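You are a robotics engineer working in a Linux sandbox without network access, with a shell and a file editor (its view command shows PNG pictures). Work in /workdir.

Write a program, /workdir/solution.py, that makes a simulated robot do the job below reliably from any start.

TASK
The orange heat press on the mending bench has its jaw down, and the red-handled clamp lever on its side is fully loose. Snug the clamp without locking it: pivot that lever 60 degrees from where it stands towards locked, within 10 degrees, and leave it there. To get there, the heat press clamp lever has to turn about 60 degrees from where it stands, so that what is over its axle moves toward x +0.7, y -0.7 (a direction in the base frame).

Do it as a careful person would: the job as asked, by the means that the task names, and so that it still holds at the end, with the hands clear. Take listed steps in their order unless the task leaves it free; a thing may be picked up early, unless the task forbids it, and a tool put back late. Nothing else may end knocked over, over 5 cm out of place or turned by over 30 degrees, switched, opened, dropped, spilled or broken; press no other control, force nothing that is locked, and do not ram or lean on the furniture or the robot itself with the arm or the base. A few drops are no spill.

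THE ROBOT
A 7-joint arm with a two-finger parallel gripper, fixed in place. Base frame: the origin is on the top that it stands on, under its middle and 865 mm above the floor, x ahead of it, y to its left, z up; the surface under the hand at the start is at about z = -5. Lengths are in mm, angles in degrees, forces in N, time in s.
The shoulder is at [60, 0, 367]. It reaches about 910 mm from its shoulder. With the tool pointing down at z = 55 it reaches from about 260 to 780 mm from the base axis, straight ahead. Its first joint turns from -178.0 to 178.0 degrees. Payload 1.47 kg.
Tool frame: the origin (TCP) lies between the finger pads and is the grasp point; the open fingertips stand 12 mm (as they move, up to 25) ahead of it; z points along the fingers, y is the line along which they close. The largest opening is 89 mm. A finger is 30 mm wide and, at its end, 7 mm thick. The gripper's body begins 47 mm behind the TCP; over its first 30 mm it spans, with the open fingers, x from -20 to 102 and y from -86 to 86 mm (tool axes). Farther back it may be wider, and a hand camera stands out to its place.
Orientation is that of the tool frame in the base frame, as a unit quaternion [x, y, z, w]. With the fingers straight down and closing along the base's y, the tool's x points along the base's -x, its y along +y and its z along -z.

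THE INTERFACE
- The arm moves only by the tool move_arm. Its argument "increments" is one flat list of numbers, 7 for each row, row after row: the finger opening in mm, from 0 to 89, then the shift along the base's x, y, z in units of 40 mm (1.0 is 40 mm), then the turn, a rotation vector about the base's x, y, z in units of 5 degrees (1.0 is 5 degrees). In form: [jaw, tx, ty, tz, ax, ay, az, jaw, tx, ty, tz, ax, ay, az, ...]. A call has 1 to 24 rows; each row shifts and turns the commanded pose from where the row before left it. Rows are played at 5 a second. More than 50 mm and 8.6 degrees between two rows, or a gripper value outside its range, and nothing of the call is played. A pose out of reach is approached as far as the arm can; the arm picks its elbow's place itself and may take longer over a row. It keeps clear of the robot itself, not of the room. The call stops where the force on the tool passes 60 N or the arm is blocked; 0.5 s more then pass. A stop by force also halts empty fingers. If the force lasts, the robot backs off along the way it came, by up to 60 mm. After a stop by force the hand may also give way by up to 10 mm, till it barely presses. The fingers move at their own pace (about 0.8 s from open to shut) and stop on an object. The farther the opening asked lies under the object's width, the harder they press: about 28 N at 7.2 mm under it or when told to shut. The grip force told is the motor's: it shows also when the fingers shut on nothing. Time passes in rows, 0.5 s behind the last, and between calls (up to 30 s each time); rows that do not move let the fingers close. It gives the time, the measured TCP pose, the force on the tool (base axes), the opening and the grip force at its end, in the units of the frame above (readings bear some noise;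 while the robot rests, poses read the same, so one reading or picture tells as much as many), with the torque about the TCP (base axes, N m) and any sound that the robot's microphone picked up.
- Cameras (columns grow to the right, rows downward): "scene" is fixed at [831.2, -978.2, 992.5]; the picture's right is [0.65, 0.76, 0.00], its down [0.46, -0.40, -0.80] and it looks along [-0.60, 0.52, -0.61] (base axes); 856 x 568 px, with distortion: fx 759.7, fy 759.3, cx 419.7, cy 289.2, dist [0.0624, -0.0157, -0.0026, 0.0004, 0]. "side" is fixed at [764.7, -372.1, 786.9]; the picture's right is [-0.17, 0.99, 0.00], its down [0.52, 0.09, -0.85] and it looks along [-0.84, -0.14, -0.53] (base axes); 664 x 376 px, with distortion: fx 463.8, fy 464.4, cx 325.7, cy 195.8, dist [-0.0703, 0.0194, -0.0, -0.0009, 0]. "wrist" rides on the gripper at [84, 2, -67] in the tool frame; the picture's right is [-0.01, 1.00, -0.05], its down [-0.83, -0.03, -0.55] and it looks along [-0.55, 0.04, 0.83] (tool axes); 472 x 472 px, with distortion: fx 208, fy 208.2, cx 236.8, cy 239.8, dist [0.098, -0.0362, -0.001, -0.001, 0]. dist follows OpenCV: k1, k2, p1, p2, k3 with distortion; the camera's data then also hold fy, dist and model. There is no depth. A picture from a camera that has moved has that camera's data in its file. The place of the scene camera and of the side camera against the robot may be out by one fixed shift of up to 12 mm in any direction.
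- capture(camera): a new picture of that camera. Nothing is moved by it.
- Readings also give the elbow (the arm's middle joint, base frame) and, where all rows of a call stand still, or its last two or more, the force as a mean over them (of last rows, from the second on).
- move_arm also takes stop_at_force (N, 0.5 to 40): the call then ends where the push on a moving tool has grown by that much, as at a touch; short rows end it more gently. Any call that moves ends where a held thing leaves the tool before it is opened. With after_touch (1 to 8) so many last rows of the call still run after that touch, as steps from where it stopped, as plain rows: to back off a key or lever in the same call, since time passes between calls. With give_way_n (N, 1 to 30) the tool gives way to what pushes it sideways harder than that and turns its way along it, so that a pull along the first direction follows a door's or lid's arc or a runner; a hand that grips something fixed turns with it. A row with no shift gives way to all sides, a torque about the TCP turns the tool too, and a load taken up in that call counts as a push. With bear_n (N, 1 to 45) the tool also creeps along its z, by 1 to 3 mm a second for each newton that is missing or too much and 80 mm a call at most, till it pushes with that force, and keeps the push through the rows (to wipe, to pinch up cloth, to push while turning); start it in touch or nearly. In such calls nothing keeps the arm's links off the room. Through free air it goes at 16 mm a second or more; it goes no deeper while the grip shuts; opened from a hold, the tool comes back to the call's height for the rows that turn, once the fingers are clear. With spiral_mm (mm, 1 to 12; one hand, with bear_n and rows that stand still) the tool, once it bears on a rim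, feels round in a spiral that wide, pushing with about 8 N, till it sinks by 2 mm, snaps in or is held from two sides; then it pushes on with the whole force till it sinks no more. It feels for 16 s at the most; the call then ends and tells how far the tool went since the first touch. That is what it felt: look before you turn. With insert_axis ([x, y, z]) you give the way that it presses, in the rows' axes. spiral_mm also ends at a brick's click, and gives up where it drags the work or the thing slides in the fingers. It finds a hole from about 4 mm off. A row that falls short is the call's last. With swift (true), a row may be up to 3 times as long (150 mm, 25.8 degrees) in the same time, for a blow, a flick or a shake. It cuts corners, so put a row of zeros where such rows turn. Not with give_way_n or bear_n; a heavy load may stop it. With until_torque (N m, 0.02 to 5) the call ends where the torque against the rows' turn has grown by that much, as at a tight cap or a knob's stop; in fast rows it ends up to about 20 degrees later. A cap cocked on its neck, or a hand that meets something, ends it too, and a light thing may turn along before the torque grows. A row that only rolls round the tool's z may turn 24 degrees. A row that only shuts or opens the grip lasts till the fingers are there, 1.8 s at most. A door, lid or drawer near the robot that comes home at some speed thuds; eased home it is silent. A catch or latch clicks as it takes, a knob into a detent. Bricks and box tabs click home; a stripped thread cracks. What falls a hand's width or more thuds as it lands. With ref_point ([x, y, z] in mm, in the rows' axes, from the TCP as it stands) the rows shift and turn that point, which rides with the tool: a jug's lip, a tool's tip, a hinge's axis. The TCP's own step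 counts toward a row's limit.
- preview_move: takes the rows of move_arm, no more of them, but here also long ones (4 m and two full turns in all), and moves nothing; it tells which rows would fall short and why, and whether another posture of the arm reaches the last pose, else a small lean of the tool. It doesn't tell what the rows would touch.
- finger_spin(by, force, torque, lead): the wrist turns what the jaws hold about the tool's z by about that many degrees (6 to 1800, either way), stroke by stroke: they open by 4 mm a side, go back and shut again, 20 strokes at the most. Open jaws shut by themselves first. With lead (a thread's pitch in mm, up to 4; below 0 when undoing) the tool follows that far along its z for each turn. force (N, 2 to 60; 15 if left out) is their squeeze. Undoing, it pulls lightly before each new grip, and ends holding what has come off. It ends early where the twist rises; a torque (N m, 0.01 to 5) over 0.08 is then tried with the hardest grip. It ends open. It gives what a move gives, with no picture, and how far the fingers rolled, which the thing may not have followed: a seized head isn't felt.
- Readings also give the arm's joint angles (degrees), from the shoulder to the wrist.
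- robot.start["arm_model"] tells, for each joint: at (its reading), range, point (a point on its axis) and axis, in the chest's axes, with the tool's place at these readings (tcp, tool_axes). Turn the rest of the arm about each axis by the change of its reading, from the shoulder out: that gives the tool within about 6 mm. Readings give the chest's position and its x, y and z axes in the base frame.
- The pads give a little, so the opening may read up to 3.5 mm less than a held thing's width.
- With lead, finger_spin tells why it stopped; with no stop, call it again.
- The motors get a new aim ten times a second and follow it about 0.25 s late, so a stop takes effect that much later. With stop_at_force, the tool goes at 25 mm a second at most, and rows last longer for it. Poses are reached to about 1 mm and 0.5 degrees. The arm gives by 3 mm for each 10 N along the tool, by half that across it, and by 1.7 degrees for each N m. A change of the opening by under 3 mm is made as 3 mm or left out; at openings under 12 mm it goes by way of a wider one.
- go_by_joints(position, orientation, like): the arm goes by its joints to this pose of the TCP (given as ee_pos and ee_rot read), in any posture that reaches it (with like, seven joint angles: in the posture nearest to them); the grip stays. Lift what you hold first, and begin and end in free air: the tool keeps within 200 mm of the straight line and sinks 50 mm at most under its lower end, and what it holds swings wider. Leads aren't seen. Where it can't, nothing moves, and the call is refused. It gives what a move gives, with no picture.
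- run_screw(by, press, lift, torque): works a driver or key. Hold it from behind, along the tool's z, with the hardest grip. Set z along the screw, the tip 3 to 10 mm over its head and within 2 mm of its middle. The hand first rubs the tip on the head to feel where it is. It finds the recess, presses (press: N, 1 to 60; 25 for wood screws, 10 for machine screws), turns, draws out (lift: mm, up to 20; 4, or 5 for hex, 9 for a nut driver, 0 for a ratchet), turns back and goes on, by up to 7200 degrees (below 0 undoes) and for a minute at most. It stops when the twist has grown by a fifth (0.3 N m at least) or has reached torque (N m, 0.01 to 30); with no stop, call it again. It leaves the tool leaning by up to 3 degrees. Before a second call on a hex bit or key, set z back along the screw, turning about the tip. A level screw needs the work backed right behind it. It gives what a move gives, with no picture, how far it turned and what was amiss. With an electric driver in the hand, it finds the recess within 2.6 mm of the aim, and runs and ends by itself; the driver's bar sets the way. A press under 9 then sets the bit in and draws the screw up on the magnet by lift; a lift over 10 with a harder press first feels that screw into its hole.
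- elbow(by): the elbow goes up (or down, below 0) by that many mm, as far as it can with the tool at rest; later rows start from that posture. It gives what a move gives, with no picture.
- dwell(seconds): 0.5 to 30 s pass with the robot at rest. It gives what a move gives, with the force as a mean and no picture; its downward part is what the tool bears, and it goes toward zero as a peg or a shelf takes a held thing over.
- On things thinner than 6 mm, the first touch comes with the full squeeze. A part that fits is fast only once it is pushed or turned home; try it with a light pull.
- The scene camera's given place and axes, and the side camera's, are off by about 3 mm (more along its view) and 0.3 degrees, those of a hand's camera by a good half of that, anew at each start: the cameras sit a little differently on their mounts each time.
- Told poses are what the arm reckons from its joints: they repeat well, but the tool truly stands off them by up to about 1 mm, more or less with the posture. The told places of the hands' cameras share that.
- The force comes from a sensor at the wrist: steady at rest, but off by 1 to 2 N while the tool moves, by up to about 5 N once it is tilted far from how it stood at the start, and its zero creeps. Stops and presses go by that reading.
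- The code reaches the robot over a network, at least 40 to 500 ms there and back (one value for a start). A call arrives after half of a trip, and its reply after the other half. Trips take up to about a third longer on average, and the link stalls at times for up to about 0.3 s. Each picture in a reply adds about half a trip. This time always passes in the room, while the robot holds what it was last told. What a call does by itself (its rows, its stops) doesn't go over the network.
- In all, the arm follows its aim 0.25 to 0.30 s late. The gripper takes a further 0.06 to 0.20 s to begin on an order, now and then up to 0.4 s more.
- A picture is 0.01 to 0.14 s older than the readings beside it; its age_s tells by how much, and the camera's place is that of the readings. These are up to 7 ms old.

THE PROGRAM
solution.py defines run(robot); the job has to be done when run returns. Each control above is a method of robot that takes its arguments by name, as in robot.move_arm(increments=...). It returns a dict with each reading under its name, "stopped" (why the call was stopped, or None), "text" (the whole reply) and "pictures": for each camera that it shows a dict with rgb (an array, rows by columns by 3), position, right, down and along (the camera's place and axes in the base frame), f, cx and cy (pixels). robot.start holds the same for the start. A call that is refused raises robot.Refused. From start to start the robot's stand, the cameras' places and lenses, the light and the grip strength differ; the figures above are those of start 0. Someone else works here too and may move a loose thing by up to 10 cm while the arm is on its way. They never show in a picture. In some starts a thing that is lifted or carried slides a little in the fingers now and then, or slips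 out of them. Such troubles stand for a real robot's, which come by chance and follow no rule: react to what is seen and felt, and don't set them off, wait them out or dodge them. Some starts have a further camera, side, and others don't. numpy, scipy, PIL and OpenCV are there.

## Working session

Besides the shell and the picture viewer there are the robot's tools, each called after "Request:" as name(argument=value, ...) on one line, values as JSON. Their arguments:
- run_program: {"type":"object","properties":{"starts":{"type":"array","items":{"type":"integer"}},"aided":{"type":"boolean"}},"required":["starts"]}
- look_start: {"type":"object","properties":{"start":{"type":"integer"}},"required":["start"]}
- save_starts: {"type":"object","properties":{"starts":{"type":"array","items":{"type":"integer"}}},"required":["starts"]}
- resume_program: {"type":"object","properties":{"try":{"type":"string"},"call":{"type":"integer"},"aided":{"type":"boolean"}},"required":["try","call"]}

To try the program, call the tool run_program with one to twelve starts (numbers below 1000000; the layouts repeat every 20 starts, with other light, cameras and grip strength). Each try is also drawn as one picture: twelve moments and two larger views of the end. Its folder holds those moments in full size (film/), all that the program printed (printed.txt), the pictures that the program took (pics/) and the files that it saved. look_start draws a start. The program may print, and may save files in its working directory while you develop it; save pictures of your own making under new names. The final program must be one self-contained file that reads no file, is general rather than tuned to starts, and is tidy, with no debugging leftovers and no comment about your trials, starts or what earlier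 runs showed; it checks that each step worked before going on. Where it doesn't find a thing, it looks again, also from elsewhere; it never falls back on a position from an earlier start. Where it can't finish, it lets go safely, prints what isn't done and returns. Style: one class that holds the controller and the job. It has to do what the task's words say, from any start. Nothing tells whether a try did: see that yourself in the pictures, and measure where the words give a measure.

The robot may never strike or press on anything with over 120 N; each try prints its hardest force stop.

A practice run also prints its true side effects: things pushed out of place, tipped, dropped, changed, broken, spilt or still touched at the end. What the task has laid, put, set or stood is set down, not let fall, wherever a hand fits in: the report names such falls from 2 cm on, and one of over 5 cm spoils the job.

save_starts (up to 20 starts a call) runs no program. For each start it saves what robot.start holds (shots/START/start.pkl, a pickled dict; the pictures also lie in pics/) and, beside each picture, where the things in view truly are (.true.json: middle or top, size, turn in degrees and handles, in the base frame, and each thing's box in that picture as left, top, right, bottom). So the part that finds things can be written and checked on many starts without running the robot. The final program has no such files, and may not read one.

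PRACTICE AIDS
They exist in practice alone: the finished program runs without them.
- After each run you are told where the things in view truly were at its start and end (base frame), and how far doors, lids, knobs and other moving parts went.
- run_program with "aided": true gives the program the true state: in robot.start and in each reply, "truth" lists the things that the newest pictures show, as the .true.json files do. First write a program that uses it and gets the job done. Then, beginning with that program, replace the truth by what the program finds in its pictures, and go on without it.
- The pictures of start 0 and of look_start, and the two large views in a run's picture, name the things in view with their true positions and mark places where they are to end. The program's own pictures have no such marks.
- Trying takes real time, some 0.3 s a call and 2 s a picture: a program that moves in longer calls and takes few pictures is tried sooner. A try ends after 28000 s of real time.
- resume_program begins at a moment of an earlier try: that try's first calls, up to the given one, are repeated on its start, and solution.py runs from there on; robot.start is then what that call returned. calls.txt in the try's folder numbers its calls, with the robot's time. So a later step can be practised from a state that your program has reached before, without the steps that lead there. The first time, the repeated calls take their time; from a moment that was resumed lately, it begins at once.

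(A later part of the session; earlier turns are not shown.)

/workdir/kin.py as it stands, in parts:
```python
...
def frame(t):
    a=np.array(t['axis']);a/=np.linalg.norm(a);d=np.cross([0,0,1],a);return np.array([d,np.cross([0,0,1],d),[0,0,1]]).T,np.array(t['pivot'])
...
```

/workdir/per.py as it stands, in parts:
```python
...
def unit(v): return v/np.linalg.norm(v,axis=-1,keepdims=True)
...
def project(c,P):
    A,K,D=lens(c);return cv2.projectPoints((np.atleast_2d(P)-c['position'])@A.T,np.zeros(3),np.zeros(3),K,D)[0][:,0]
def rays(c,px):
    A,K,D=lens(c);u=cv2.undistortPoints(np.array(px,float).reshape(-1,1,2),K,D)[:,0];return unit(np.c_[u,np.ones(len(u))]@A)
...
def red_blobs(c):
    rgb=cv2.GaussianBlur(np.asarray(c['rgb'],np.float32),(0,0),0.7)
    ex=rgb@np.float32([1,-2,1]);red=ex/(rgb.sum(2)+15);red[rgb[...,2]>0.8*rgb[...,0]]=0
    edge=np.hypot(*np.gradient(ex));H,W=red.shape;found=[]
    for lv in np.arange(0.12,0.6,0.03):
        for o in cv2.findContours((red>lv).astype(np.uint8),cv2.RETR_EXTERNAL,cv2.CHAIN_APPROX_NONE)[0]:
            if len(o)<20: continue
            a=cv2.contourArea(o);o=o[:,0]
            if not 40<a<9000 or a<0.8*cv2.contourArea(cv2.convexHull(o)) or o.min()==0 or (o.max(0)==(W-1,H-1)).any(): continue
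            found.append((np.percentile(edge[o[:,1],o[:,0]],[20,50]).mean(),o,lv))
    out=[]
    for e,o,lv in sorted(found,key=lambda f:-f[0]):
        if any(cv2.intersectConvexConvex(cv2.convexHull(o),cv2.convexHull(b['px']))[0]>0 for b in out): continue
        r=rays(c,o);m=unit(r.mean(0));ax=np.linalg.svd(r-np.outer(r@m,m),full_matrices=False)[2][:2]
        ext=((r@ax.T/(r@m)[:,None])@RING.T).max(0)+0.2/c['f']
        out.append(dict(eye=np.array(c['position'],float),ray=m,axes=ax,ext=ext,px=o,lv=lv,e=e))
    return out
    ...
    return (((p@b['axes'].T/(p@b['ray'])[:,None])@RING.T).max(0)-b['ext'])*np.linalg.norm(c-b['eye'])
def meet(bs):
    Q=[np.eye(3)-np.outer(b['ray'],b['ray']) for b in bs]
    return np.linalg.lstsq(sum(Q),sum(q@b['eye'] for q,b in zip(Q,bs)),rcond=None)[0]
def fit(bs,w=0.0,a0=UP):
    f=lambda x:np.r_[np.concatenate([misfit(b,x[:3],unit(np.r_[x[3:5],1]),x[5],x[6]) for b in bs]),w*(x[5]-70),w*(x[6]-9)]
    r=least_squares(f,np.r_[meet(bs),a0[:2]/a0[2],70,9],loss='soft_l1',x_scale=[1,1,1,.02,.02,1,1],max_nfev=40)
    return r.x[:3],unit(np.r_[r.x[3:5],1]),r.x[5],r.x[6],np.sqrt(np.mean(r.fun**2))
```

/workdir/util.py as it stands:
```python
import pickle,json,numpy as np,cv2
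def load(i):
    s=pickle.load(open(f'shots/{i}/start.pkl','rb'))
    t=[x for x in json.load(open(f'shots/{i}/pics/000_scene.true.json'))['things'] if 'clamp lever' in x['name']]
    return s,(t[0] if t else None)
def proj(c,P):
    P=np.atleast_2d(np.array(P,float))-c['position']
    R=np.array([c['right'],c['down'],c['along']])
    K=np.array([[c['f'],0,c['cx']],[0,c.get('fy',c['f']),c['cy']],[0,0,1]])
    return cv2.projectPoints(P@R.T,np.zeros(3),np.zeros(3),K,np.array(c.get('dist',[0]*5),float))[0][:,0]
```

```bash
cd /workdir; python3 - <<'E'
s=open('per.py').read()
a=s.index("        r=rays(c,o);m=");b=s.index("def meet")
s=s[:a]+'''        t=unit(np.roll(o,-3,0)-np.roll(o,3,0)+1e-6);nrm=np.c_[-t[:,1],t[:,0]];nrm*=np.sign(((o-o.mean(0))*nrm).sum())
        st=np.arange(-2.5,3.1,0.5);g=(o[:,None]+st[:,None]*nrm[:,None]).astype(np.float32)
        w=np.maximum(-np.diff(cv2.remap(ex,g[...,0],g[...,1],cv2.INTER_LINEAR)),1e-3)**3
        fine=o+nrm*(w@(st[1:]-.25)/w.sum(1))[:,None]
        r=rays(c,fine[np.linspace(0,len(o)-1,96).astype(int)]);m=unit(r.mean(0));ax=np.linalg.svd(r-np.outer(r@m,m),full_matrices=False)[2][:2]
        out.append(dict(eye=np.array(c['position'],float),ray=m,axes=ax,outline=r@ax.T/(r@m)[:,None],px=o,lv=lv,e=e))
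    return out
def misfit(b,c,a,L,R):
    u=unit(np.cross(a,b['ray']));v=np.cross(a,u);rim=R*RING@np.array([u,v])
    p=np.r_[c+a*L/2+rim,c-a*L/2+rim]-b['eye'];D=np.linalg.norm(c-b['eye'])
    p=p@b['axes'].T/(p@b['ray'])[:,None]*D
    h=p[cv2.convexHull(p.astype(np.float32),returnPoints=False)[:,0]]
    t=unit(np.roll(h,-1,0)-h);n=np.c_[t[:,1],-t[:,0]]
    return (D*b['outline']@n.T-(h*n).sum(1)).max(1)
'''+s[b:]
open('per.py','w').write(s)
E
cat > t1.py <<'E'
from per import *
from kin import *
import time
np.set_printoptions(precision=2)
for run in ['002_start0','004_start9','004_start18']:
  L=pickle.load(open(f'runs/{run}/log.pkl','rb'));t=L[0][1]['truth'][0];M,P=frame(t)
  V={k:r['pictures']['wrist'] for k,r in L if 'wrist' in (r.get('pictures') or {})}
  B={}
  for k in ['v0','v1','v2','pre']:
    t0=time.time();bs=red_blobs(V[k]);b=max(bs,key=lambda b:b['ray']@unit(t['handles'][0]-b['eye']));B[k]=b
  for ks in [list(B),['v0','v1','v2'],['v1','v2'],['v0','v1']]:
    t0=time.time();c,a,l,r,e=fit([B[k] for k in ks]);a=a@M
    print(ks,(c-P)@M,np.degrees([np.arctan2(a[0],a[2]),np.arctan2(a[1],-a[0])]),np.array([l,r,e,time.time()-t0]))
E
python3 t1.py; head -8 runs/004_start9/printed.txt | cut -c1-200;  head -8 runs/004_start18/printed.txt | cut -c1-200
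```

```text
['v0', 'v1', 'v2', 'pre'] [-37.11   1.01 115.91] [-20.14  -0.49] [70.2   9.36  0.74  0.03]
['v0', 'v1', 'v2'] [-37.61   0.86 116.  ] [-20.01  -0.32] [70.19  9.36  0.28  0.03]
['v1', 'v2'] [-37.83   0.85 116.13] [-19.96  -0.  ] [70.14  9.45  0.18  0.02]
['v0', 'v1'] [-37.27   1.35 116.06] [-20.13  -1.05] [70.04  9.28  0.2   0.02]
['v0', 'v1', 'v2', 'pre'] [-35.98   0.52 117.66] [-19.92   0.74] [69.17  9.4   0.31  0.04]
['v0', 'v1', 'v2'] [-36.18   0.42 117.73] [-19.95   0.5 ] [69.24  9.35  0.18  0.03]
['v1', 'v2'] [-36.15   0.42 117.69] [-19.94   0.49] [69.06  9.4   0.17  0.02]
['v0', 'v1'] [-36.22   0.32 117.66] [-19.99   0.21] [69.49  9.3   0.15  0.02]
['v0', 'v1', 'v2', 'pre'] [-37.08   1.42 118.17] [-20.01  -0.1 ] [69.95  9.41  0.38  0.03]
['v0', 'v1', 'v2'] [-37.33   1.32 118.31] [-19.97  -0.28] [69.89  9.37  0.23  0.02]
['v1', 'v2'] [-37.47   1.34 118.33] [-20.02  -0.29] [69.9   9.44  0.17  0.02]
['v0', 'v1'] [-37.01   1.82 118.4 ] [-19.76   0.43] [69.83  9.3   0.17  0.02]
in None 1.4 [-1.0, -340.1, 452.5] F [0.3, -0.6, 0.1] [0.09, 0.04, 0.0] 88.9 0.0 [-99.3, -25.6, -0.7, 121.0, -0.3, 84.5, 80.1] [] [100.0]
swing None 6.9 [152.4, -329.6, 434.3] F [0.5, 0.0, 0.2] [-0.01, 0.07, 0.01] 88.9 0.1 [-67.0, -20.2, -3.2, 118.3, -5.7, 89.4, -31.7] [] [100.0]
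swing None 12.2 [261.5, -255.2, 334.0] F [-0.3, -0.1, -0.1] [-0.01, -0.03, -0.01] 88.9 0.0 [-25.8, -44.9, -10.4, 158.8, -40.8, 56.2, -99.7] [] [100.0]
err [-0.6  0.4  0. ]
v0 None None None F None None None None None ['wrist'] [100.0]
m None 14.2 [318.3, -320.0, 293.5] F [0.4, -0.5, 0.3] [0.04, 0.06, -0.07] 88.9 0.1 [-31.2, -8.8, -3.4, 137.0, -42.3, 59.6, -65.9] [] [100.0]
v1 None None None F None None None None None ['wrist'] [100.0]
m None 16.9 [207.3, -321.2, 274.3] F [-0.2, -0.1, 0.0] [-0.01, -0.03, -0.02] 88.9 0.1 [-48.7, -39.4, -30.7, 170.5, -97.4, 13.5, -95.3] [] [100.0]
in None 1.0 [336.4, -47.0, 449.8] F [0.1, 0.8, 0.2] [-0.11, 0.01, 0.0] 89.0 0.0 [-87.5, -63.5, 38.6, 126.5, 36.0, 107.2, 124.2] [] [100.0]
swing None 6.4 [355.3, 25.7, 439.7] F [0.1, -0.3, -0.1] [0.04, 0.0, 0.0] 89.0 0.1 [-69.3, -52.0, 42.3, 123.4, 32.7, 104.6, 2.1] [] [100.0]
swing None 11.8 [442.2, 136.9, 361.8] F [-0.1, 0.1, 0.1] [0.0, -0.01, 0.0] 89.0 0.0 [-41.8, -26.5, 64.7, 123.8, -0.5, 69.8, -86.8] [] [100.0]
swing None 13.4 [475.1, 174.1, 331.7] F [0.4, -0.1, 0.3] [0.02, 0.05, 0.0] 89.0 0.1 [-37.4, -23.4, 66.8, 131.3, -9.1, 49.7, -102.0] [] [100.0]
err [-0.1  0.4  0.7]
v0 None None None F None None None None None ['wrist'] [100.0]
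m None 15.3 [560.6, 175.0, 290.5] F [0.7, -0.1, -0.1] [0.02, 0.08, -0.05] 89.0 0.1 [-93.3, -39.0, 112.5, 102.7, 1.0, 64.9, -83.1] [] [100.0]
v1 None None None F None None None None None ['wrist'] [100.0]
```

View /workdir/runs/004_start18/film.png

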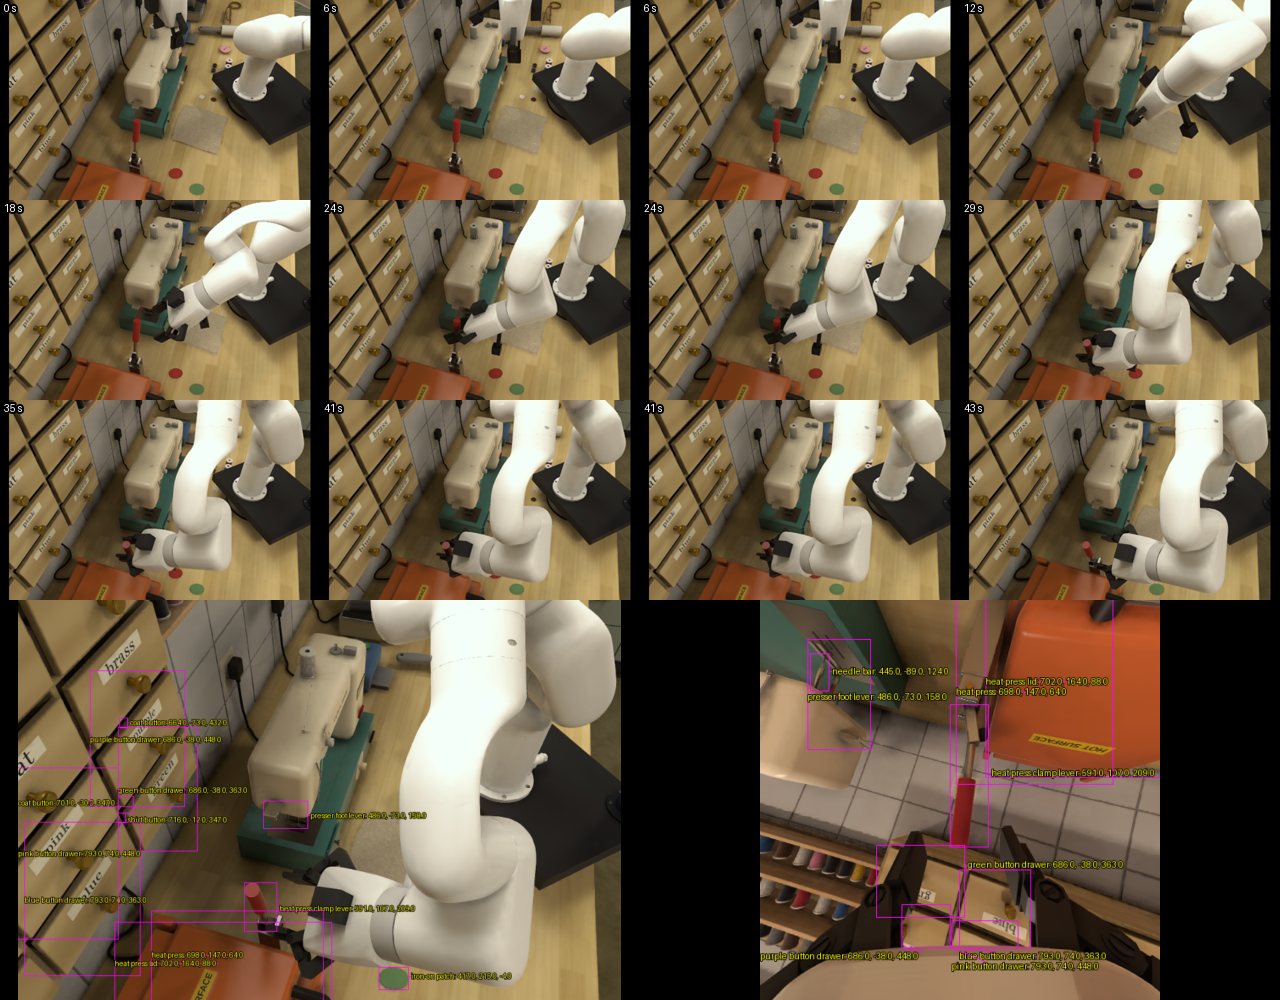

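```bash
cd /workdir; cat > t2.py <<'E'
from per import *
from kin import *
np.set_printoptions(precision=2)
for i in range(40):
    s,t=load(i);M,P=frame(t);C=P+M@[-37,0,117.3];A=M@[-.342,0,.94];line=f'{i:2d}'
    for n,c in s['pictures'].items():
        bs=red_blobs(c);txt='  -- '
        if bs:
            b=max(bs,key=lambda b:b['ray']@unit(C-b['eye']));D=np.linalg.norm(C-b['eye']);q=b['eye']+D*b['ray']
            if np.linalg.norm(q-C)<35:
                r=least_squares(lambda x:misfit(b,q+x@b['axes'],A,70,9.3),[0,0]);txt=f"{np.sqrt(np.mean(r.fun**2)):.1f}/{np.linalg.norm(q+r.x@b['axes']-C):.0f}"
        u=project(c,[P+M@[d,y,-15] for d in (50,80) for y in(-60,0,50)]).astype(int);H,W=c['rgb'].shape[:2];u=u[(u>=0).all(1)&(u<(W,H)).all(1)]
        col=np.median(c['rgb'][u[:,1],u[:,0]],0).astype(int) if len(u) else None
        line+=f" |{n[:2]} {len(bs):2d} {txt:7s}"+(f" {col[0]/max(1,col[1]):.2f} {col[2]/max(1,col[1]):.2f}" if col is not None else ' '*10)
    print(line)
E
python3 t2.py
```

```text
 0 |sc  5 0.3/6   1.82 0.48 |wr  3   --    2.01 0.36 |si  7 0.2/1   1.98 0.36
 1 |sc  5 0.3/3   1.76 0.54 |wr  4 3.0/3   1.59 0.69 |si  7 2.6/36  2.20 0.64
 2 |sc  2 0.4/4   1.40 0.73 |wr  3 0.7/2   1.70 0.60 |si  6 0.4/9   1.79 0.39
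 3 |sc  2 0.2/9   1.83 0.29 |wr  2 0.6/4   1.86 0.29 |si  6 0.2/1   1.95 0.38
 4 |sc  2 3.0/29  2.17 0.46 |wr  3 2.9/4   2.16 0.51 |si  3 0.3/8   2.22 0.49
 5 |sc  3 3.0/32  1.82 0.30 |wr  3   --    1.78 0.35 |si  3 0.4/3   1.80 0.48
 6 |sc  7 0.3/7   2.16 0.49 |wr  4 1.4/4   1.34 0.71 |si  5 0.4/8   1.67 0.64
 7 |sc  2 0.4/7   2.00 0.45 |wr  5 0.3/2   2.05 0.54 |si  4 3.7/3   1.95 0.46
 8 |sc  5 0.3/5   2.00 0.34 |wr  3 0.8/1   2.08 0.41 |si  7 0.2/7   2.05 0.41
 9 |sc  4 0.4/4   2.24 0.41 |wr  2 3.0/25  2.34 0.49 |si  2 0.3/3   1.99 0.35
10 |sc  6 0.4/2   1.86 0.81 |wr  3 2.7/1   1.86 0.53 |si  4 2.4/6   2.30 0.48
11 |sc  3 2.7/32  2.08 0.27 |wr  2 0.4/1   1.90 0.34 |si  4 0.3/7   1.80 0.62
12 |sc  2 0.3/8   1.83 0.55 |wr  3   --    2.12 0.50 |si  2 0.6/9   2.01 0.42
13 |sc  7 0.5/7   1.84 0.40 |wr  3 0.7/2   2.04 0.48 |si  7 0.4/2   1.71 0.79
14 |sc  3 0.3/8   2.10 0.41 |wr  2 0.4/3   2.16 0.48 |si  3 1.4/3   2.24 0.51
15 |sc  8 0.4/6   2.26 0.39 |wr  4 0.3/1   2.22 0.25 |si  6 2.6/33  2.07 0.18
16 |sc  2 0.3/1   1.58 0.76 |wr  3 1.7/2   2.01 0.58 |si  9 0.3/1   2.19 0.56
17 |sc  4 0.3/7   1.91 0.61 |wr  3 0.7/2   1.93 0.38 |si  7 0.2/5   2.08 0.43
18 |sc  2 0.5/7   1.70 0.66 |wr  3 1.5/2   2.28 0.43 |si  4 2.3/4   2.08 0.44
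19 |sc  5 0.4/6   2.17 0.52 |wr  5 1.3/2   2.30 0.52 |si 10 0.3/4   2.12 0.64
20 |sc  4 0.5/10  1.83 0.66 |wr  5   --    2.09 0.55 |si  6 2.7/7   2.22 0.67
21 |sc  4 0.4/5   2.13 0.40 |wr  5 0.5/3   2.05 0.45 |si  8 2.8/31  1.75 0.53
22 |sc  4 0.2/8   1.93 0.39 |wr  2   --    1.80 0.46 |si  3 0.3/8   1.77 0.62
23 |sc  7 0.3/12  2.13 0.27 |wr  2 0.4/3   1.37 0.37 |si  7 0.3/5   2.20 0.41
24 |sc  5 3.1/23  2.22 0.62 |wr  3 0.3/1   2.09 0.53 |si  5 0.3/3   2.26 0.59
25 |sc  4 0.3/4   1.47 0.83 |wr  3   --    1.54 0.53 |si  5 0.3/5   1.76 0.39
26 |sc  7 0.1/2   1.78 0.49 |wr  2   --    1.82 0.36 |si  2 0.5/6   1.58 0.66
27 |sc  2 0.5/9   1.62 0.50 |wr  4 0.5/3   1.76 0.55 |si  5 0.7/3   1.77 0.43
28 |sc  5 0.2/3   1.87 0.41 |wr  2 0.3/1   1.97 0.40 |si  6 2.5/30  1.91 0.29
29 |sc  2 0.2/8   1.89 0.26 |wr  2 0.7/6   2.04 0.35 |si  3 2.6/33  1.78 0.26
30 |sc  7 0.3/6   2.10 0.32 |wr  2 0.4/1   2.02 0.52 |si  2 1.5/3   2.23 0.53
31 |sc  4 0.4/6   2.02 0.59 |wr  3 0.8/3   1.33 0.52 |si  9 0.2/3   1.98 0.56
32 |sc  6 0.4/3   2.27 0.46 |wr  4 0.2/1   2.12 0.44 |si  6 0.3/2   2.16 0.41
33 |sc  2 0.5/5   1.71 0.69 |wr  2 0.9/2   1.84 0.45 |si  9 0.3/2   1.94 0.49
34 |sc  7 0.2/9   1.93 0.67 |wr  2 0.5/2   2.03 0.58 |si  4 0.2/2   2.27 0.60
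35 |sc  3 0.4/2   1.94 0.63 |wr  2 1.3/3   2.01 0.41 |si  7 0.2/6   2.28 0.60
36 |sc  4 0.3/6   2.01 0.57 |wr  5 0.2/3   2.08 0.58 |si  5 3.0/32  2.07 0.43
37 |sc  8 0.4/9   1.94 0.41 |wr  3 2.8/34  1.97 0.47 |si 11 0.4/8   2.12 0.37
38 |sc  4 0.3/2   1.90 0.63 |wr  2 3.2/2   1.81 0.37 |si  2 0.5/3   1.82 0.49
39 |sc  5 0.4/7   1.78 0.65 |wr  2 0.5/3   1.79 0.40 |si  3 0.3/5   1.74 0.29
```

```bash
cd /workdir; cat > solution.py <<'E'
"""Pivot the heat press's clamp lever 60 degrees from fully loose towards locked.

The lever's red grip is found by fitting a cylinder to its outline in several pictures.
The loose grip leans away from the press, which gives the plane it swings in; its
axis leads to the axle. The hand takes the grip loosely from the front, follows the arc,
lets go and measures by sight how far the lever has turned.

Lever frame: origin on the axle, x level and towards locked, y along the axle towards the
front of the press, z up. Lengths are in mm and angles in degrees.
"""
from itertools import combinations
from types import SimpleNamespace

import cv2
import numpy as np
from scipy.optimize import least_squares
from scipy.spatial.transform import Rotation

TURN = 60.0             # asked turn
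TOLERANCE = 10.0        # allowed error
GOOD_ENOUGH = 4.0       # a larger error is corrected
ATTEMPTS = 4

GRIP_LENGTH = 70.0      # nominal size of the red grip; the lever scales with what is seen
GRIP_RADIUS = 9.3
GRIP_FROM_AXLE = np.array([5.3, 0.0, 123.0])      # its middle, were it upright
LID_FROM_AXLE = np.array([100.0, -20.0, -15.0])   # a spot on the press's orange lid
PRESS_HEIGHT = 100.0

OPEN = 89.0             # finger opening for looking
STRADDLE = 56.0         # finger opening for coming and going at the grip
PLAY = 4.0              # room left between fingers and grip, so that nothing binds
GRASP_PITCH = 35.0      # keeps the wrist off the wall cabinet and the camera off the lid
STAND_OFF = 65.0
TOUCH_FORCE = 8.0
JAM_FORCE = 52.0
TUCKED = [280.0, 450.0, 0.0, 0.0, 0.0]   # radius, height and tilt for swinging the arm

# Close views: place of the hand from the grip's middle (lever frame), pitch and yaw.
CLOSE_VIEWS = [((25, 130, 90), 58, 0), ((-20, 70, 35), 40, 10), ((85, 70, 50), 50, -30),
               ((30, 90, 30), 35, -10), ((-10, 120, 50), 40, 5), ((70, 110, 70), 50, -20)]

UP = np.array([0.0, 0.0, 1.0])
FINGERS_DOWN = Rotation.from_quat([0, 1, 0, 0])
FINGERS_TO_WALL = Rotation.from_matrix([[0, 1, 0], [0, 0, -1], [-1, 0, 0]])
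CIRCLE = np.array([[np.cos(a), np.sin(a)] for a in np.arange(32) * np.pi / 16])


def unit(v):
    return v / np.maximum(np.linalg.norm(v, axis=-1, keepdims=True), 1e-12)


def wrap(angle):
    return (angle + 180.0) % 360.0 - 180.0


def bearing(v):
    return np.degrees(np.arctan2(v[1], v[0]))


def turn(axes, angles):
    return Rotation.from_euler(axes, angles, degrees=True)


class ClampLeverJob:
    """Controller and job. A step that can't be done raises RuntimeError."""

    def __init__(self, robot):
        self.robot = robot
        self.reading = robot.start
        self.first_joint = np.array([*robot.start["arm_model"]["point"][0][:2], 0.0])
        self.at_grip = False

    # ------------------------------------------------------------------ the job

    def run(self):
        try:
            lever = self.find_lever()
            turned = self.snug(lever)
            self.stand_clear(lever)
        except (RuntimeError, self.robot.Refused) as trouble:
            self.let_go_safely()
            print(f"Not done: the clamp lever is not confirmed at {TURN:.0f} degrees: {trouble}")
            return
        verdict = "Done" if abs(turned - TURN) <= TOLERANCE else "Not done"
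        print(f"{verdict}: the clamp lever has turned {turned:.1f} of {TURN:.0f} degrees.")

    def find_lever(self):
        """Look from one place after another till the lever is seen, then measure it closely."""
        views = [self.analyse(name, p) for name, p in self.robot.start["pictures"].items()]
        for count, (azimuth, spot) in enumerate(self.lookouts(views)):
            if not self.travel(*self.lookout_pose(azimuth, spot)):
                continue
            cameras = self.robot.start["pictures"] if count else ["wrist"]
            views = [v for v in views if v.camera == "wrist" or v.camera not in cameras]
            views += [self.look(camera) for camera in cameras]
            rough = self.loose_lever(views)
            if rough is None or not self.travel(*self.view_pose(rough, rough.lean, 0)):
                continue
            for close in self.close_views(rough, rough.lean):
                lever = self.loose_lever(close, needed=3, context=views)
                if lever is not None:
                    return lever
        raise RuntimeError("the lever was not found")

    def snug(self, lever):
        """Turn, let go and measure till the lever stands right. Returns how far it turned."""
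        lean, goal = lever.lean, lever.lean + TURN
        for _ in range(ATTEMPTS):
            jammed = self.take_grip(lever, lean) and not self.follow_arc(lever, lean, goal)
            self.release()
            if jammed:
                raise RuntimeError("the lever or the arm jammed on the arc")
            lean = self.measure_lean(lever)
            if abs(lean - goal) <= GOOD_ENOUGH:
                break
        return lean - lever.lean

    def take_grip(self, lever, lean):
        """Shut the fingers on the grip. Returns whether it is felt between them."""
        position, rotation = self.grasp_pose(lever, lean)
        if not self.move([(position - STAND_OFF * rotation.apply(UP), rotation)], STRADDLE):
            raise RuntimeError("the hand can't get in front of the grip")
        self.at_grip = True
        if not self.move([(position, rotation)], STRADDLE, step=5, stop_at_force=TOUCH_FORCE):
            return False
        self.move([(position, rotation)] * 3, lever.width - 6)
        return -3.5 < self.reading["grip_width"] - lever.width < 6

    def follow_arc(self, lever, start, goal):
        """Lead the grip round the axle, a stretch at a time. Returns whether it went freely."""
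        jaw = self.reading["grip_width"] + PLAY
        self.move([self.grasp_pose(lever, start)] * 2, jaw)
        goal += np.sign(goal - start) * np.degrees(PLAY / 2 / np.linalg.norm(lever.arm))
        leans = np.linspace(start, goal, int(abs(goal - start) / 2) + 2)[1:]
        for stretch in np.array_split(leans, (len(leans) + 7) // 8):
            reached = self.move([self.grasp_pose(lever, a) for a in stretch], jaw, slack=16)
            if not reached or np.linalg.norm(self.reading["wrist_force"]) > JAM_FORCE:
                return False
        return True

    def release(self):
        """Open the fingers and draw them straight back off the grip."""
        position, rotation = self.pose()
        self.move([(position, rotation)] * 2, STRADDLE)
        if self.reading["grip_width"] < STRADDLE - 10:
            raise RuntimeError("the fingers did not open")
        if not self.move([(position - STAND_OFF * rotation.apply(UP), rotation)], STRADDLE, 12):
            raise RuntimeError("the hand did not come off the grip")
        self.at_grip = False

    def measure_lean(self, lever):
        """The grip's present lean, accepted only where its place on the arc agrees."""
        hand = lever.frame.inv().apply(self.pose()[0] - lever.axle)
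        for views in self.close_views(lever, bearing(hand[[2, 0]])):
            for grip in self.cylinders(views):
                lean = bearing(lever.frame.inv().apply(grip.axis)[[2, 0]])
                if np.linalg.norm(self.grasp_pose(lever, lean)[0] - grip.centre) < 10:
                    return lean
        raise RuntimeError("the lever was not seen after letting go")

    def stand_clear(self, lever):
        position, rotation = self.view_pose(lever, 0.0, 0)
        self.move([(position + 60 * UP, rotation)], OPEN)

    def let_go_safely(self):
        try:
            if self.at_grip:
                self.release()
        except (RuntimeError, self.robot.Refused) as trouble:
            print(f"The hand may not be clear: {trouble}")

    # ------------------------------------------------------------------ where the hand goes

    @staticmethod
    def grasp_pose(lever, lean):
        swung = lever.frame * turn("y", lean)
        return lever.axle + swung.apply(lever.arm), swung * turn("x", GRASP_PITCH) * FINGERS_TO_WALL

    def view_pose(self, lever, lean, index):
        offset, pitch, yaw = CLOSE_VIEWS[index]
        return (self.grasp_pose(lever, lean)[0] + lever.frame.apply(offset),
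                lever.frame * turn("xz", [pitch, yaw]) * FINGERS_TO_WALL)

    def close_views(self, lever, lean):
        """Visit the close views in turn, yielding all pictures so far after each."""
        views = []
        for index in range(len(CLOSE_VIEWS)):
            self.move([self.view_pose(lever, lean, index)], OPEN)
            views.append(self.look("wrist"))
            yield views

    def lookouts(self, views):
        """Azimuths to look from and spots to look at, the likeliest first."""
        lever = self.loose_lever(views)
        spots = [] if lever is None else [lever.axle + lever.frame.apply(LID_FROM_AXLE)]
        spots += self.orange_spots(views)[:2]
        spots += [self.first_joint + turn("z", a).apply([600, 0, PRESS_HEIGHT])
                  for a in (0, 55, -55, -100, 100)]
        distinct = []
        for spot in spots:
            if all(np.linalg.norm(spot - other) > 200 for other in distinct):
                distinct.append(spot)
        return [(np.clip(bearing(spot - self.first_joint) + aside, -130, 130), spot)
                for spot in distinct for aside in (35, -15)]

    def lookout_pose(self, azimuth, spot):
        """The tucked hand, tipped about its flange so that its camera faces the spot."""
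        flange = self.first_joint + turn("z", azimuth).apply([TUCKED[0], 0, TUCKED[1] + 150])
        rotation = turn("yz", [-25, bearing(spot - flange)]) * FINGERS_DOWN
        return flange + rotation.apply(150 * UP), rotation

    # ------------------------------------------------------------------ moving

    def pose(self):
        return np.array(self.reading["ee_pos"], float), Rotation.from_quat(self.reading["ee_rot"])

    def move(self, poses, jaw, step=25.0, slack=6.0, **options):
        """Go through the poses in straight lines. Returns whether the last was reached."""
        position, rotation = self.pose()
        rows = []
        for next_position, next_rotation in poses:
            shift = next_position - position
            twist = (next_rotation * rotation.inv()).as_rotvec(degrees=True)
            count = int(max(np.linalg.norm(shift) / step, np.linalg.norm(twist) / 7)) + 1
            rows += [[jaw, *(shift / count / 40), *(twist / count / 5)]] * count
            position, rotation = next_position, next_rotation
        for first in range(0, len(rows), 24):
            increments = np.ravel(rows[first:first + 24]).tolist()
            self.reading = self.robot.move_arm(increments=increments, **options)
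            if self.reading["stopped"]:
                print(f"A move was stopped: {self.reading['stopped']}")
                return False
        reached_position, reached_rotation = self.pose()
        return (np.linalg.norm(reached_position - position) < slack
                and np.degrees((reached_rotation * rotation.inv()).magnitude()) < slack)

    def travel(self, position, rotation):
        """A long move: tuck the hand in, swing round, raise the elbow and reach out."""
        here, there = self.to_polar(*self.pose()), self.to_polar(position, rotation)
        # With the fingers down the last joint reads azimuth - heading + 180; the heading
        # goes the way round that keeps this joint within its range.
        roll = self.reading["joint angles"][6]
        roll += wrap(here[0] - here[1] + 180 - roll)
        there[1] = here[1] + there[0] - here[0] + roll - wrap(there[0] - there[1] + 180)
        drawn_in, swung = np.r_[here[:2], TUCKED], np.r_[there[:2], TUCKED]
        if not self.move(self.polar_path(here, drawn_in) + self.polar_path(drawn_in, swung), OPEN):
            return False
        try:
            self.reading = self.robot.elbow(by=200)
        except self.robot.Refused:
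            pass  # it is as high as it goes
        return self.move(self.polar_path(swung, there), OPEN)

    def to_polar(self, position, rotation):
        """A pose as azimuth, heading, radius, height and tilt (a rotation vector)."""
        out = position - self.first_joint
        heading = bearing(rotation.apply([0, 1, 0])) - 90
        tilt = (turn("z", -heading) * rotation * FINGERS_DOWN.inv()).as_rotvec(degrees=True)
        return np.r_[bearing(out), heading, np.hypot(*out[:2]), out[2], tilt]

    def polar_path(self, start, end):
        count = int(np.linalg.norm((end - start) / [4.5, 6.5, 24, 24, 5, 5, 5])) + 1
        return [(self.first_joint + turn("z", p[0]).apply([p[2], 0, p[3]]),
                 turn("z", p[1]) * Rotation.from_rotvec(p[4:], degrees=True) * FINGERS_DOWN)
                for p in np.linspace(start, end, count + 1)[1:]]

    # ------------------------------------------------------------------ pictures

    def look(self, camera):
        self.reading = self.robot.dwell(seconds=0.5)  # a picture lags the pose told with it
        return self.analyse(camera, self.robot.capture(camera=camera)["pictures"][camera])

    def analyse(self, camera, picture):
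        view = SimpleNamespace(
            camera=camera,
            rgb=cv2.GaussianBlur(np.asarray(picture["rgb"], np.float32), (0, 0), 0.7),
            eye=np.array(picture["position"], float),
            axes=np.array([picture["right"], picture["down"], picture["along"]], float),
            matrix=np.array([[picture["f"], 0, picture["cx"]],
                             [0, picture.get("fy", picture["f"]), picture["cy"]], [0, 0, 1.0]]),
            dist=np.array(picture.get("dist", np.zeros(5)), float))
        view.blobs = [self.blob(view, outline) for outline in self.red_outlines(view.rgb)]
        return view

    @staticmethod
    def rays(view, pixels):
        pixels = np.array(pixels, float).reshape(-1, 1, 2)
        flat = cv2.undistortPoints(pixels, view.matrix, view.dist)[:, 0]
        return unit(np.c_[flat, np.ones(len(flat))] @ view.axes)

    @staticmethod
    def colours_at(view, points):
        """The colours at those of the points that lie in the picture."""
        local = (points - view.eye) @ view.axes.T
        pixels = cv2.projectPoints(local, np.zeros(3), np.zeros(3), view.matrix, view.dist)[0][:, 0]
        inside = ((np.hypot(local[:, 0], local[:, 1]) < 1.5 * local[:, 2])
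                  & (pixels >= 0).all(1) & (pixels < view.rgb.shape[1::-1]).all(1))
        columns, rows = pixels[inside].astype(int).T
        return view.rgb[rows, columns]

    @staticmethod
    def is_orange(rgb):
        red, green, blue = np.moveaxis(rgb, -1, 0)
        return (red > 1.5 * green + 10) & (blue < 0.85 * green)

    def orange_spots(self, views):
        """Where large orange patches within reach lie, the largest and strongest first."""
        found = []
        for view in views:
            mask = cv2.morphologyEx(self.is_orange(view.rgb).astype(np.uint8), cv2.MORPH_OPEN,
                                    np.ones((5, 5), np.uint8))
            count, labels, _, middles = cv2.connectedComponentsWithStats(mask)
            strength = np.clip(view.rgb[..., 0] / (view.rgb[..., 1] + 7) - 1.5, 0, 0.4)
            weights = np.bincount(labels.ravel(), strength.ravel())
            for label in range(1, count):
                ray = self.rays(view, middles[label])[0]
                distance = (PRESS_HEIGHT - view.eye[2]) / min(ray[2], -1e-3)
                spot = view.eye + distance * ray
                if 250 < np.hypot(*spot[:2]) < 1000:
                    found.append((weights[label] * (distance / view.matrix[0, 0]) ** 2, spot))
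        return [spot for _, spot in sorted(found, key=lambda f: -f[0])]

    def red_outlines(self, rgb):
        """Outlines of convex red patches. Trying many thresholds copes with colour casts
        and with an orange background; of like outlines the sharpest is kept."""
        excess = rgb @ np.float32([1, -2, 1])
        redness = excess / (rgb.sum(2) + 15) * (rgb[..., 2] < 0.8 * rgb[..., 0])
        edge = np.hypot(*np.gradient(excess))
        last_pixel = np.array(edge.shape[::-1]) - 1
        found = []
        for level in np.arange(0.12, 0.6, 0.03):
            mask = (redness > level).astype(np.uint8)
            for contour in cv2.findContours(mask, cv2.RETR_EXTERNAL, cv2.CHAIN_APPROX_NONE)[0]:
                area, points = cv2.contourArea(contour), contour[:, 0]
                if (40 < area < 6000 and area > 0.8 * cv2.contourArea(cv2.convexHull(contour))
                        and points.min() > 0 and (points < last_pixel).all()):
                    sharpness = np.percentile(edge[points[:, 1], points[:, 0]], [20, 50]).sum()
                    found.append((sharpness, area, points))
        kept = []
        for _, area, points in sorted(found, key=lambda f: -f[0]):
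            if not any(0.6 < area / other_area < 1.67
                       and np.linalg.norm(points.mean(0) - other.mean(0)) < 0.15 * area ** 0.5
                       for other_area, other in kept):
                kept.append((area, points))
        return [self.sharpen(points, excess) for _, points in kept]

    @staticmethod
    def sharpen(points, image):
        """64 points round the outline, each moved to the image's steepest fall beside it."""
        normals = unit(np.roll(points, -3, 0) - np.roll(points, 3, 0)) @ [[0, 1], [-1, 0]]
        normals *= np.sign(((points - points.mean(0)) * normals).sum())
        steps = np.arange(-2.5, 3.1, 0.5)
        grid = (points[:, None] + steps[:, None] * normals[:, None]).astype(np.float32)
        profiles = cv2.remap(image, grid[..., 0], grid[..., 1], cv2.INTER_LINEAR)
        falls = np.maximum(-np.diff(profiles), 1e-3) ** 3
        fine = points + normals * (falls @ (steps[1:] - 0.25) / falls.sum(1))[:, None]
        return fine[np.linspace(0, len(fine), 64, endpoint=False).astype(int)]

    def blob(self, view, pixels):
        """An outline, laid on the plane square to its middle ray at unit distance."""
        rays = self.rays(view, pixels)
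        ray = unit(rays.mean(0))
        flat = rays / (rays @ ray)[:, None] - ray
        axes = np.linalg.svd(flat, full_matrices=False)[2][:2]
        return SimpleNamespace(eye=view.eye, ray=ray, axes=axes, outline=flat @ axes.T,
                               fixed=view.camera != "wrist")

    # ------------------------------------------------------------------ finding the lever

    def loose_lever(self, views, needed=2, context=()):
        """The lever whose grip is seen in enough views and leans away from the orange lid."""
        for grip in self.cylinders(views):
            lean = -np.degrees(np.arccos(grip.axis[2]))
            if grip.seen < needed or not -40 < lean < -6:
                continue
            frame = turn("z", bearing(-grip.axis))
            arm = GRIP_FROM_AXLE * grip.length / GRIP_LENGTH
            axle = grip.centre - (frame * turn("y", lean)).apply(arm)
            lid = axle + frame.apply(LID_FROM_AXLE + 60 * np.c_[CIRCLE, np.zeros(len(CIRCLE))])
            if any(self.is_orange(self.colours_at(view, lid)).sum() > len(lid) / 3
                   for view in [*views, *context]):
                return SimpleNamespace(axle=axle, frame=frame, arm=arm, lean=lean,
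                                       width=2 * grip.radius)
        return None

    def cylinders(self, views):
        """Red cylinders of the grip's size on which the views agree, the best first."""
        found, used = [], []
        for first, second in combinations(views, 2):
            for pair in ((a, b) for a in first.blobs for b in second.blobs):
                if any(set(map(id, pair)) <= ids for ids in used) or not self.may_match(*pair):
                    continue
                grip = self.fit_cylinder(pair)
                if grip is None:
                    continue
                more = [self.best_blob(v, grip) for v in views if v is not first and v is not second]
                blobs = [*pair, *(blob for blob in more if blob is not None)]
                used.append(set(map(id, blobs)))
                found.append(self.fit_cylinder(blobs) or grip)
        return sorted(found, key=lambda grip: grip.error - grip.seen)

    def may_match(self, a, b):
        """Whether two blobs could be one thing, as wide as the grip and within reach."""
        if abs(a.ray @ b.ray) > np.cos(np.radians(10)):
            return False
        centre = self.meeting_point([a, b])
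        return (50 < centre[2] < 500 and np.hypot(*centre[:2]) < 950
                and all(self.on_ray(blob, centre)
                        and 13 < np.ptp(blob.outline[:, 1]) * ((centre - blob.eye) @ blob.ray) < 28
                        for blob in (a, b)))

    @staticmethod
    def on_ray(blob, point):
        return np.linalg.norm(np.cross(point - blob.eye, blob.ray)) < (22 if blob.fixed else 10)

    @staticmethod
    def meeting_point(blobs):
        across = [(np.eye(3) - np.outer(b.ray, b.ray)) * (0.2 if b.fixed else 1) for b in blobs]
        return np.linalg.solve(sum(across), sum(q @ b.eye for q, b in zip(across, blobs)))

    @staticmethod
    def aimed_eye(blob, point):
        """The blob's camera, shifted so that its ray passes through the point."""
        return point - blob.ray * np.linalg.norm(point - blob.eye)

    def best_blob(self, view, grip):
        """The view's blob that has the grip's place and shape, if there is one."""
        errors = [(np.abs(self.misfit(blob, self.aimed_eye(blob, grip.centre), grip)).mean(), blob)
                  for blob in view.blobs if self.on_ray(blob, grip.centre)]
        error, blob = min(errors, key=lambda e: e[0], default=(np.inf, None))
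        return blob if error < 1.2 else None

    def fit_cylinder(self, blobs):
        """The cylinder with these outlines, or None if it fits badly or has another size.
        A fixed camera's place is uncertain, so its eye is shifted to meet the other rays."""
        centre = self.meeting_point(blobs)
        eyes = [self.aimed_eye(b, centre) if b.fixed else b.eye for b in blobs]

        def cylinder(x):
            return SimpleNamespace(centre=x[:3], axis=unit(np.r_[x[3:5], 1]),
                                   length=x[5], radius=x[6])

        def residuals(x):
            outlines = [self.misfit(b, eye, cylinder(x)) for b, eye in zip(blobs, eyes)]
            return np.concatenate([*outlines, 0.3 * (x[5:] - [GRIP_LENGTH, GRIP_RADIUS])])

        fit = least_squares(residuals, np.r_[centre, 0, 0, GRIP_LENGTH, GRIP_RADIUS],
                            loss="soft_l1", x_scale=[1, 1, 1, 0.02, 0.02, 1, 1], max_nfev=30)
        grip = cylinder(fit.x)
        grip.error, grip.seen = np.sqrt(np.mean(fit.fun ** 2)), len(blobs)
        sound = (grip.error < 1.2 and abs(grip.length / GRIP_LENGTH - 1) < 0.15
                 and abs(grip.radius / GRIP_RADIUS - 1) < 0.25)
        return grip if sound else None

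    @staticmethod
    def misfit(blob, eye, grip):
        """How far each point of the blob's outline lies outside the cylinder's silhouette."""
        side = unit(np.cross(grip.axis, blob.ray))
        rim = grip.centre - eye + grip.radius * CIRCLE @ [side, np.cross(grip.axis, side)]
        rims = np.r_[rim + grip.axis * grip.length / 2, rim - grip.axis * grip.length / 2]
        flat = rims @ blob.axes.T / (rims @ blob.ray)[:, None]
        hull = flat[cv2.convexHull(flat.astype(np.float32), returnPoints=False)[:, 0]]
        normals = unit(np.roll(hull, -1, 0) - hull) @ [[0, -1], [1, 0]]
        outside = (blob.outline @ normals.T - (hull * normals).sum(1)).max(1)
        return outside * np.linalg.norm(grip.centre - eye)


def run(robot):
    ClampLeverJob(robot).run()
E
cat > t3.py <<'E'
from kin import *
import solution as S,time,sys
from types import SimpleNamespace as NS
for i in range(int(sys.argv[1]),int(sys.argv[2])):
    s,t=load(i);M,P=frame(t);J=S.ClampLeverJob(NS(start=s));t0=time.time()
    V=[J.analyse(n,p) for n,p in s['pictures'].items()];line=f'{i:2d}'
    for vs in (V,V[:2]):
        L=J.loose_lever(vs);sp=J.orange_spots(vs)
        line+=' | '+(f"{np.linalg.norm(L.axle-P):5.1f} yaw {S.bearing(L.frame.apply([1,0,0])@M):5.1f} lean {L.lean:.1f}" if L else ' '*26)+f" n{len(J.cylinders(vs))} {((sp[0]-P)@M)[:2].astype(int) if sp else None}"
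    print(line,f'{time.time()-t0:.1f}s')
E
python3 t3.py 0 40
```

```text
 0 |   5.3 yaw  -0.3 lean -19.9 n4 [148 -40] |                            n0 [138 -54] 0.5s
 1 |                            n0 [ 75 -63] |                            n0 [155 -11] 1.1s
 2 |   7.5 yaw  -0.8 lean -20.6 n4 [132 -34] |   6.3 yaw  -1.4 lean -20.8 n2 [114 -42] 0.7s
 3 |   8.0 yaw  -0.0 lean -20.1 n5 [134 -35] |   9.7 yaw   0.1 lean -20.3 n2 [116 -50] 1.2s
 4 |   8.8 yaw   1.9 lean -19.4 n2 [129 -46] |                            n0 [129 -46] 1.9s
 5 |   5.1 yaw   0.5 lean -19.7 n2 [129 -25] |                            n0 [129 -25] 0.5s
 6 |   6.3 yaw   3.1 lean -20.4 n4 [127 -17] |   5.4 yaw   3.2 lean -20.4 n2 [127 -17] 1.1s
 7 |   2.9 yaw   0.7 lean -20.1 n4 [106   9] |   8.3 yaw  -1.3 lean -19.8 n4 [106   9] 1.0s
 8 |   4.7 yaw   2.5 lean -20.5 n3 [136 -22] |   5.4 yaw   2.5 lean -20.6 n2 [ 77 -40] 1.3s
 9 |   3.4 yaw   2.4 lean -20.1 n1 [130 -31] |   3.6 yaw   4.5 lean -20.3 n1 [130 -31] 0.8s
10 |   3.4 yaw  -1.4 lean -19.0 n1 [123 -15] |                            n0 [110 -44] 0.7s
11 |   3.3 yaw   0.6 lean -19.7 n2 [ 85 -57] |   5.5 yaw   0.7 lean -19.5 n1 [ 85 -57] 0.8s
12 |   7.1 yaw  -0.4 lean -19.5 n4 [97 14] |                            n0 [97 14] 0.3s
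13 |   6.0 yaw   1.9 lean -20.3 n4 [89 -5] |  10.9 yaw   2.2 lean -20.3 n2 [89 -5] 2.1s
14 |   7.4 yaw   0.3 lean -20.4 n3 [105 -23] |  12.7 yaw   1.5 lean -20.5 n1 [105 -23] 1.0s
15 |   3.3 yaw   1.2 lean -20.1 n4 [88 13] |   5.9 yaw   0.3 lean -19.6 n2 [88 13] 0.9s
16 |   3.0 yaw   0.7 lean -20.3 n3 [94 -5] |   4.0 yaw   0.9 lean -20.1 n1 [94 -5] 0.8s
17 |   5.9 yaw   0.5 lean -20.1 n3 [ 88 -29] |   8.0 yaw  -0.5 lean -19.4 n1 [ 88 -29] 0.8s
18 |  10.0 yaw   3.5 lean -21.2 n2 [ 83 -18] |  10.0 yaw   3.5 lean -21.2 n1 [ 83 -18] 0.6s
19 |   2.5 yaw   0.4 lean -20.1 n4 [183 -33] |   4.5 yaw  -0.1 lean -20.2 n1 [92 10] 0.9s
20 |                            n0 [112  -4] |                            n0 [112  -4] 0.3s
21 |   6.3 yaw  -0.1 lean -19.4 n5 [ 68 -67] |   6.3 yaw  -0.1 lean -19.4 n2 [146 -16] 1.5s
22 |   8.7 yaw   1.2 lean -20.0 n2 [138 -26] |                            n0 [138 -26] 0.3s
23 |   9.0 yaw   0.0 lean -19.7 n4 [137 -45] |  11.2 yaw  -0.1 lean -18.6 n2 [117 -50] 1.1s
24 |   1.3 yaw  -0.7 lean -19.9 n2 [ 75 -51] |   1.8 yaw  -1.4 lean -20.0 n1 [ 75 -51] 1.7s
25 |  11.9 yaw   1.3 lean -20.6 n2 [136 -33] |                            n0 [  87 -100] 0.3s
26 |   4.7 yaw   2.3 lean -20.4 n2 [136 -31] |                            n0 [136 -31] 0.4s
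27 |   9.2 yaw  -0.8 lean -20.9 n2 [123 -25] |  13.2 yaw   1.4 lean -21.1 n1 [123 -25] 0.9s
28 |   1.2 yaw  -1.0 lean -20.0 n2 [111 -23] |   5.9 yaw  -0.8 lean -20.1 n2 [111 -23] 1.1s
29 |   8.8 yaw   1.1 lean -20.8 n1 [102 -55] |  10.7 yaw  -0.4 lean -21.3 n1 [102 -55] 1.1s
30 |   2.2 yaw   2.6 lean -20.3 n4 [ 67 -49] |   5.1 yaw  -0.1 lean -20.0 n3 [119 -37] 1.2s
31 |   5.7 yaw   0.4 lean -20.3 n8 [ 69 -12] |   7.3 yaw   0.4 lean -20.2 n4 [ 69 -12] 1.0s
32 |   2.5 yaw   0.6 lean -20.4 n2 [108 -27] |   2.5 yaw   0.7 lean -20.1 n1 [108 -27] 0.9s
33 |   3.8 yaw   1.1 lean -20.7 n4 [149 -20] |                            n0 [ 92 -29] 0.7s
34 |   3.9 yaw   1.4 lean -20.3 n2 [131 -28] |   4.7 yaw   1.8 lean -20.1 n2 [139 -15] 0.9s
35 |   5.6 yaw   2.4 lean -20.5 n3 [137 -25] |   3.3 yaw   1.9 lean -20.2 n1 [ 86 -38] 1.1s
36 |   4.1 yaw   0.1 lean -20.1 n5 [ 66 -58] |   6.1 yaw   0.3 lean -20.2 n4 [113 -25] 1.6s
37 |   9.6 yaw   0.6 lean -20.0 n7 [ 85 -29] |   8.3 yaw  -3.1 lean -13.1 n2 [ 85 -29] 1.7s
38 |                            n0 [175 -40] |                            n0 [ 67 -50] 0.6s
39 |   4.5 yaw   0.3 lean -20.5 n2 [119 -51] |   4.3 yaw  -0.3 lean -20.7 n2 [119 -51] 0.8s
```

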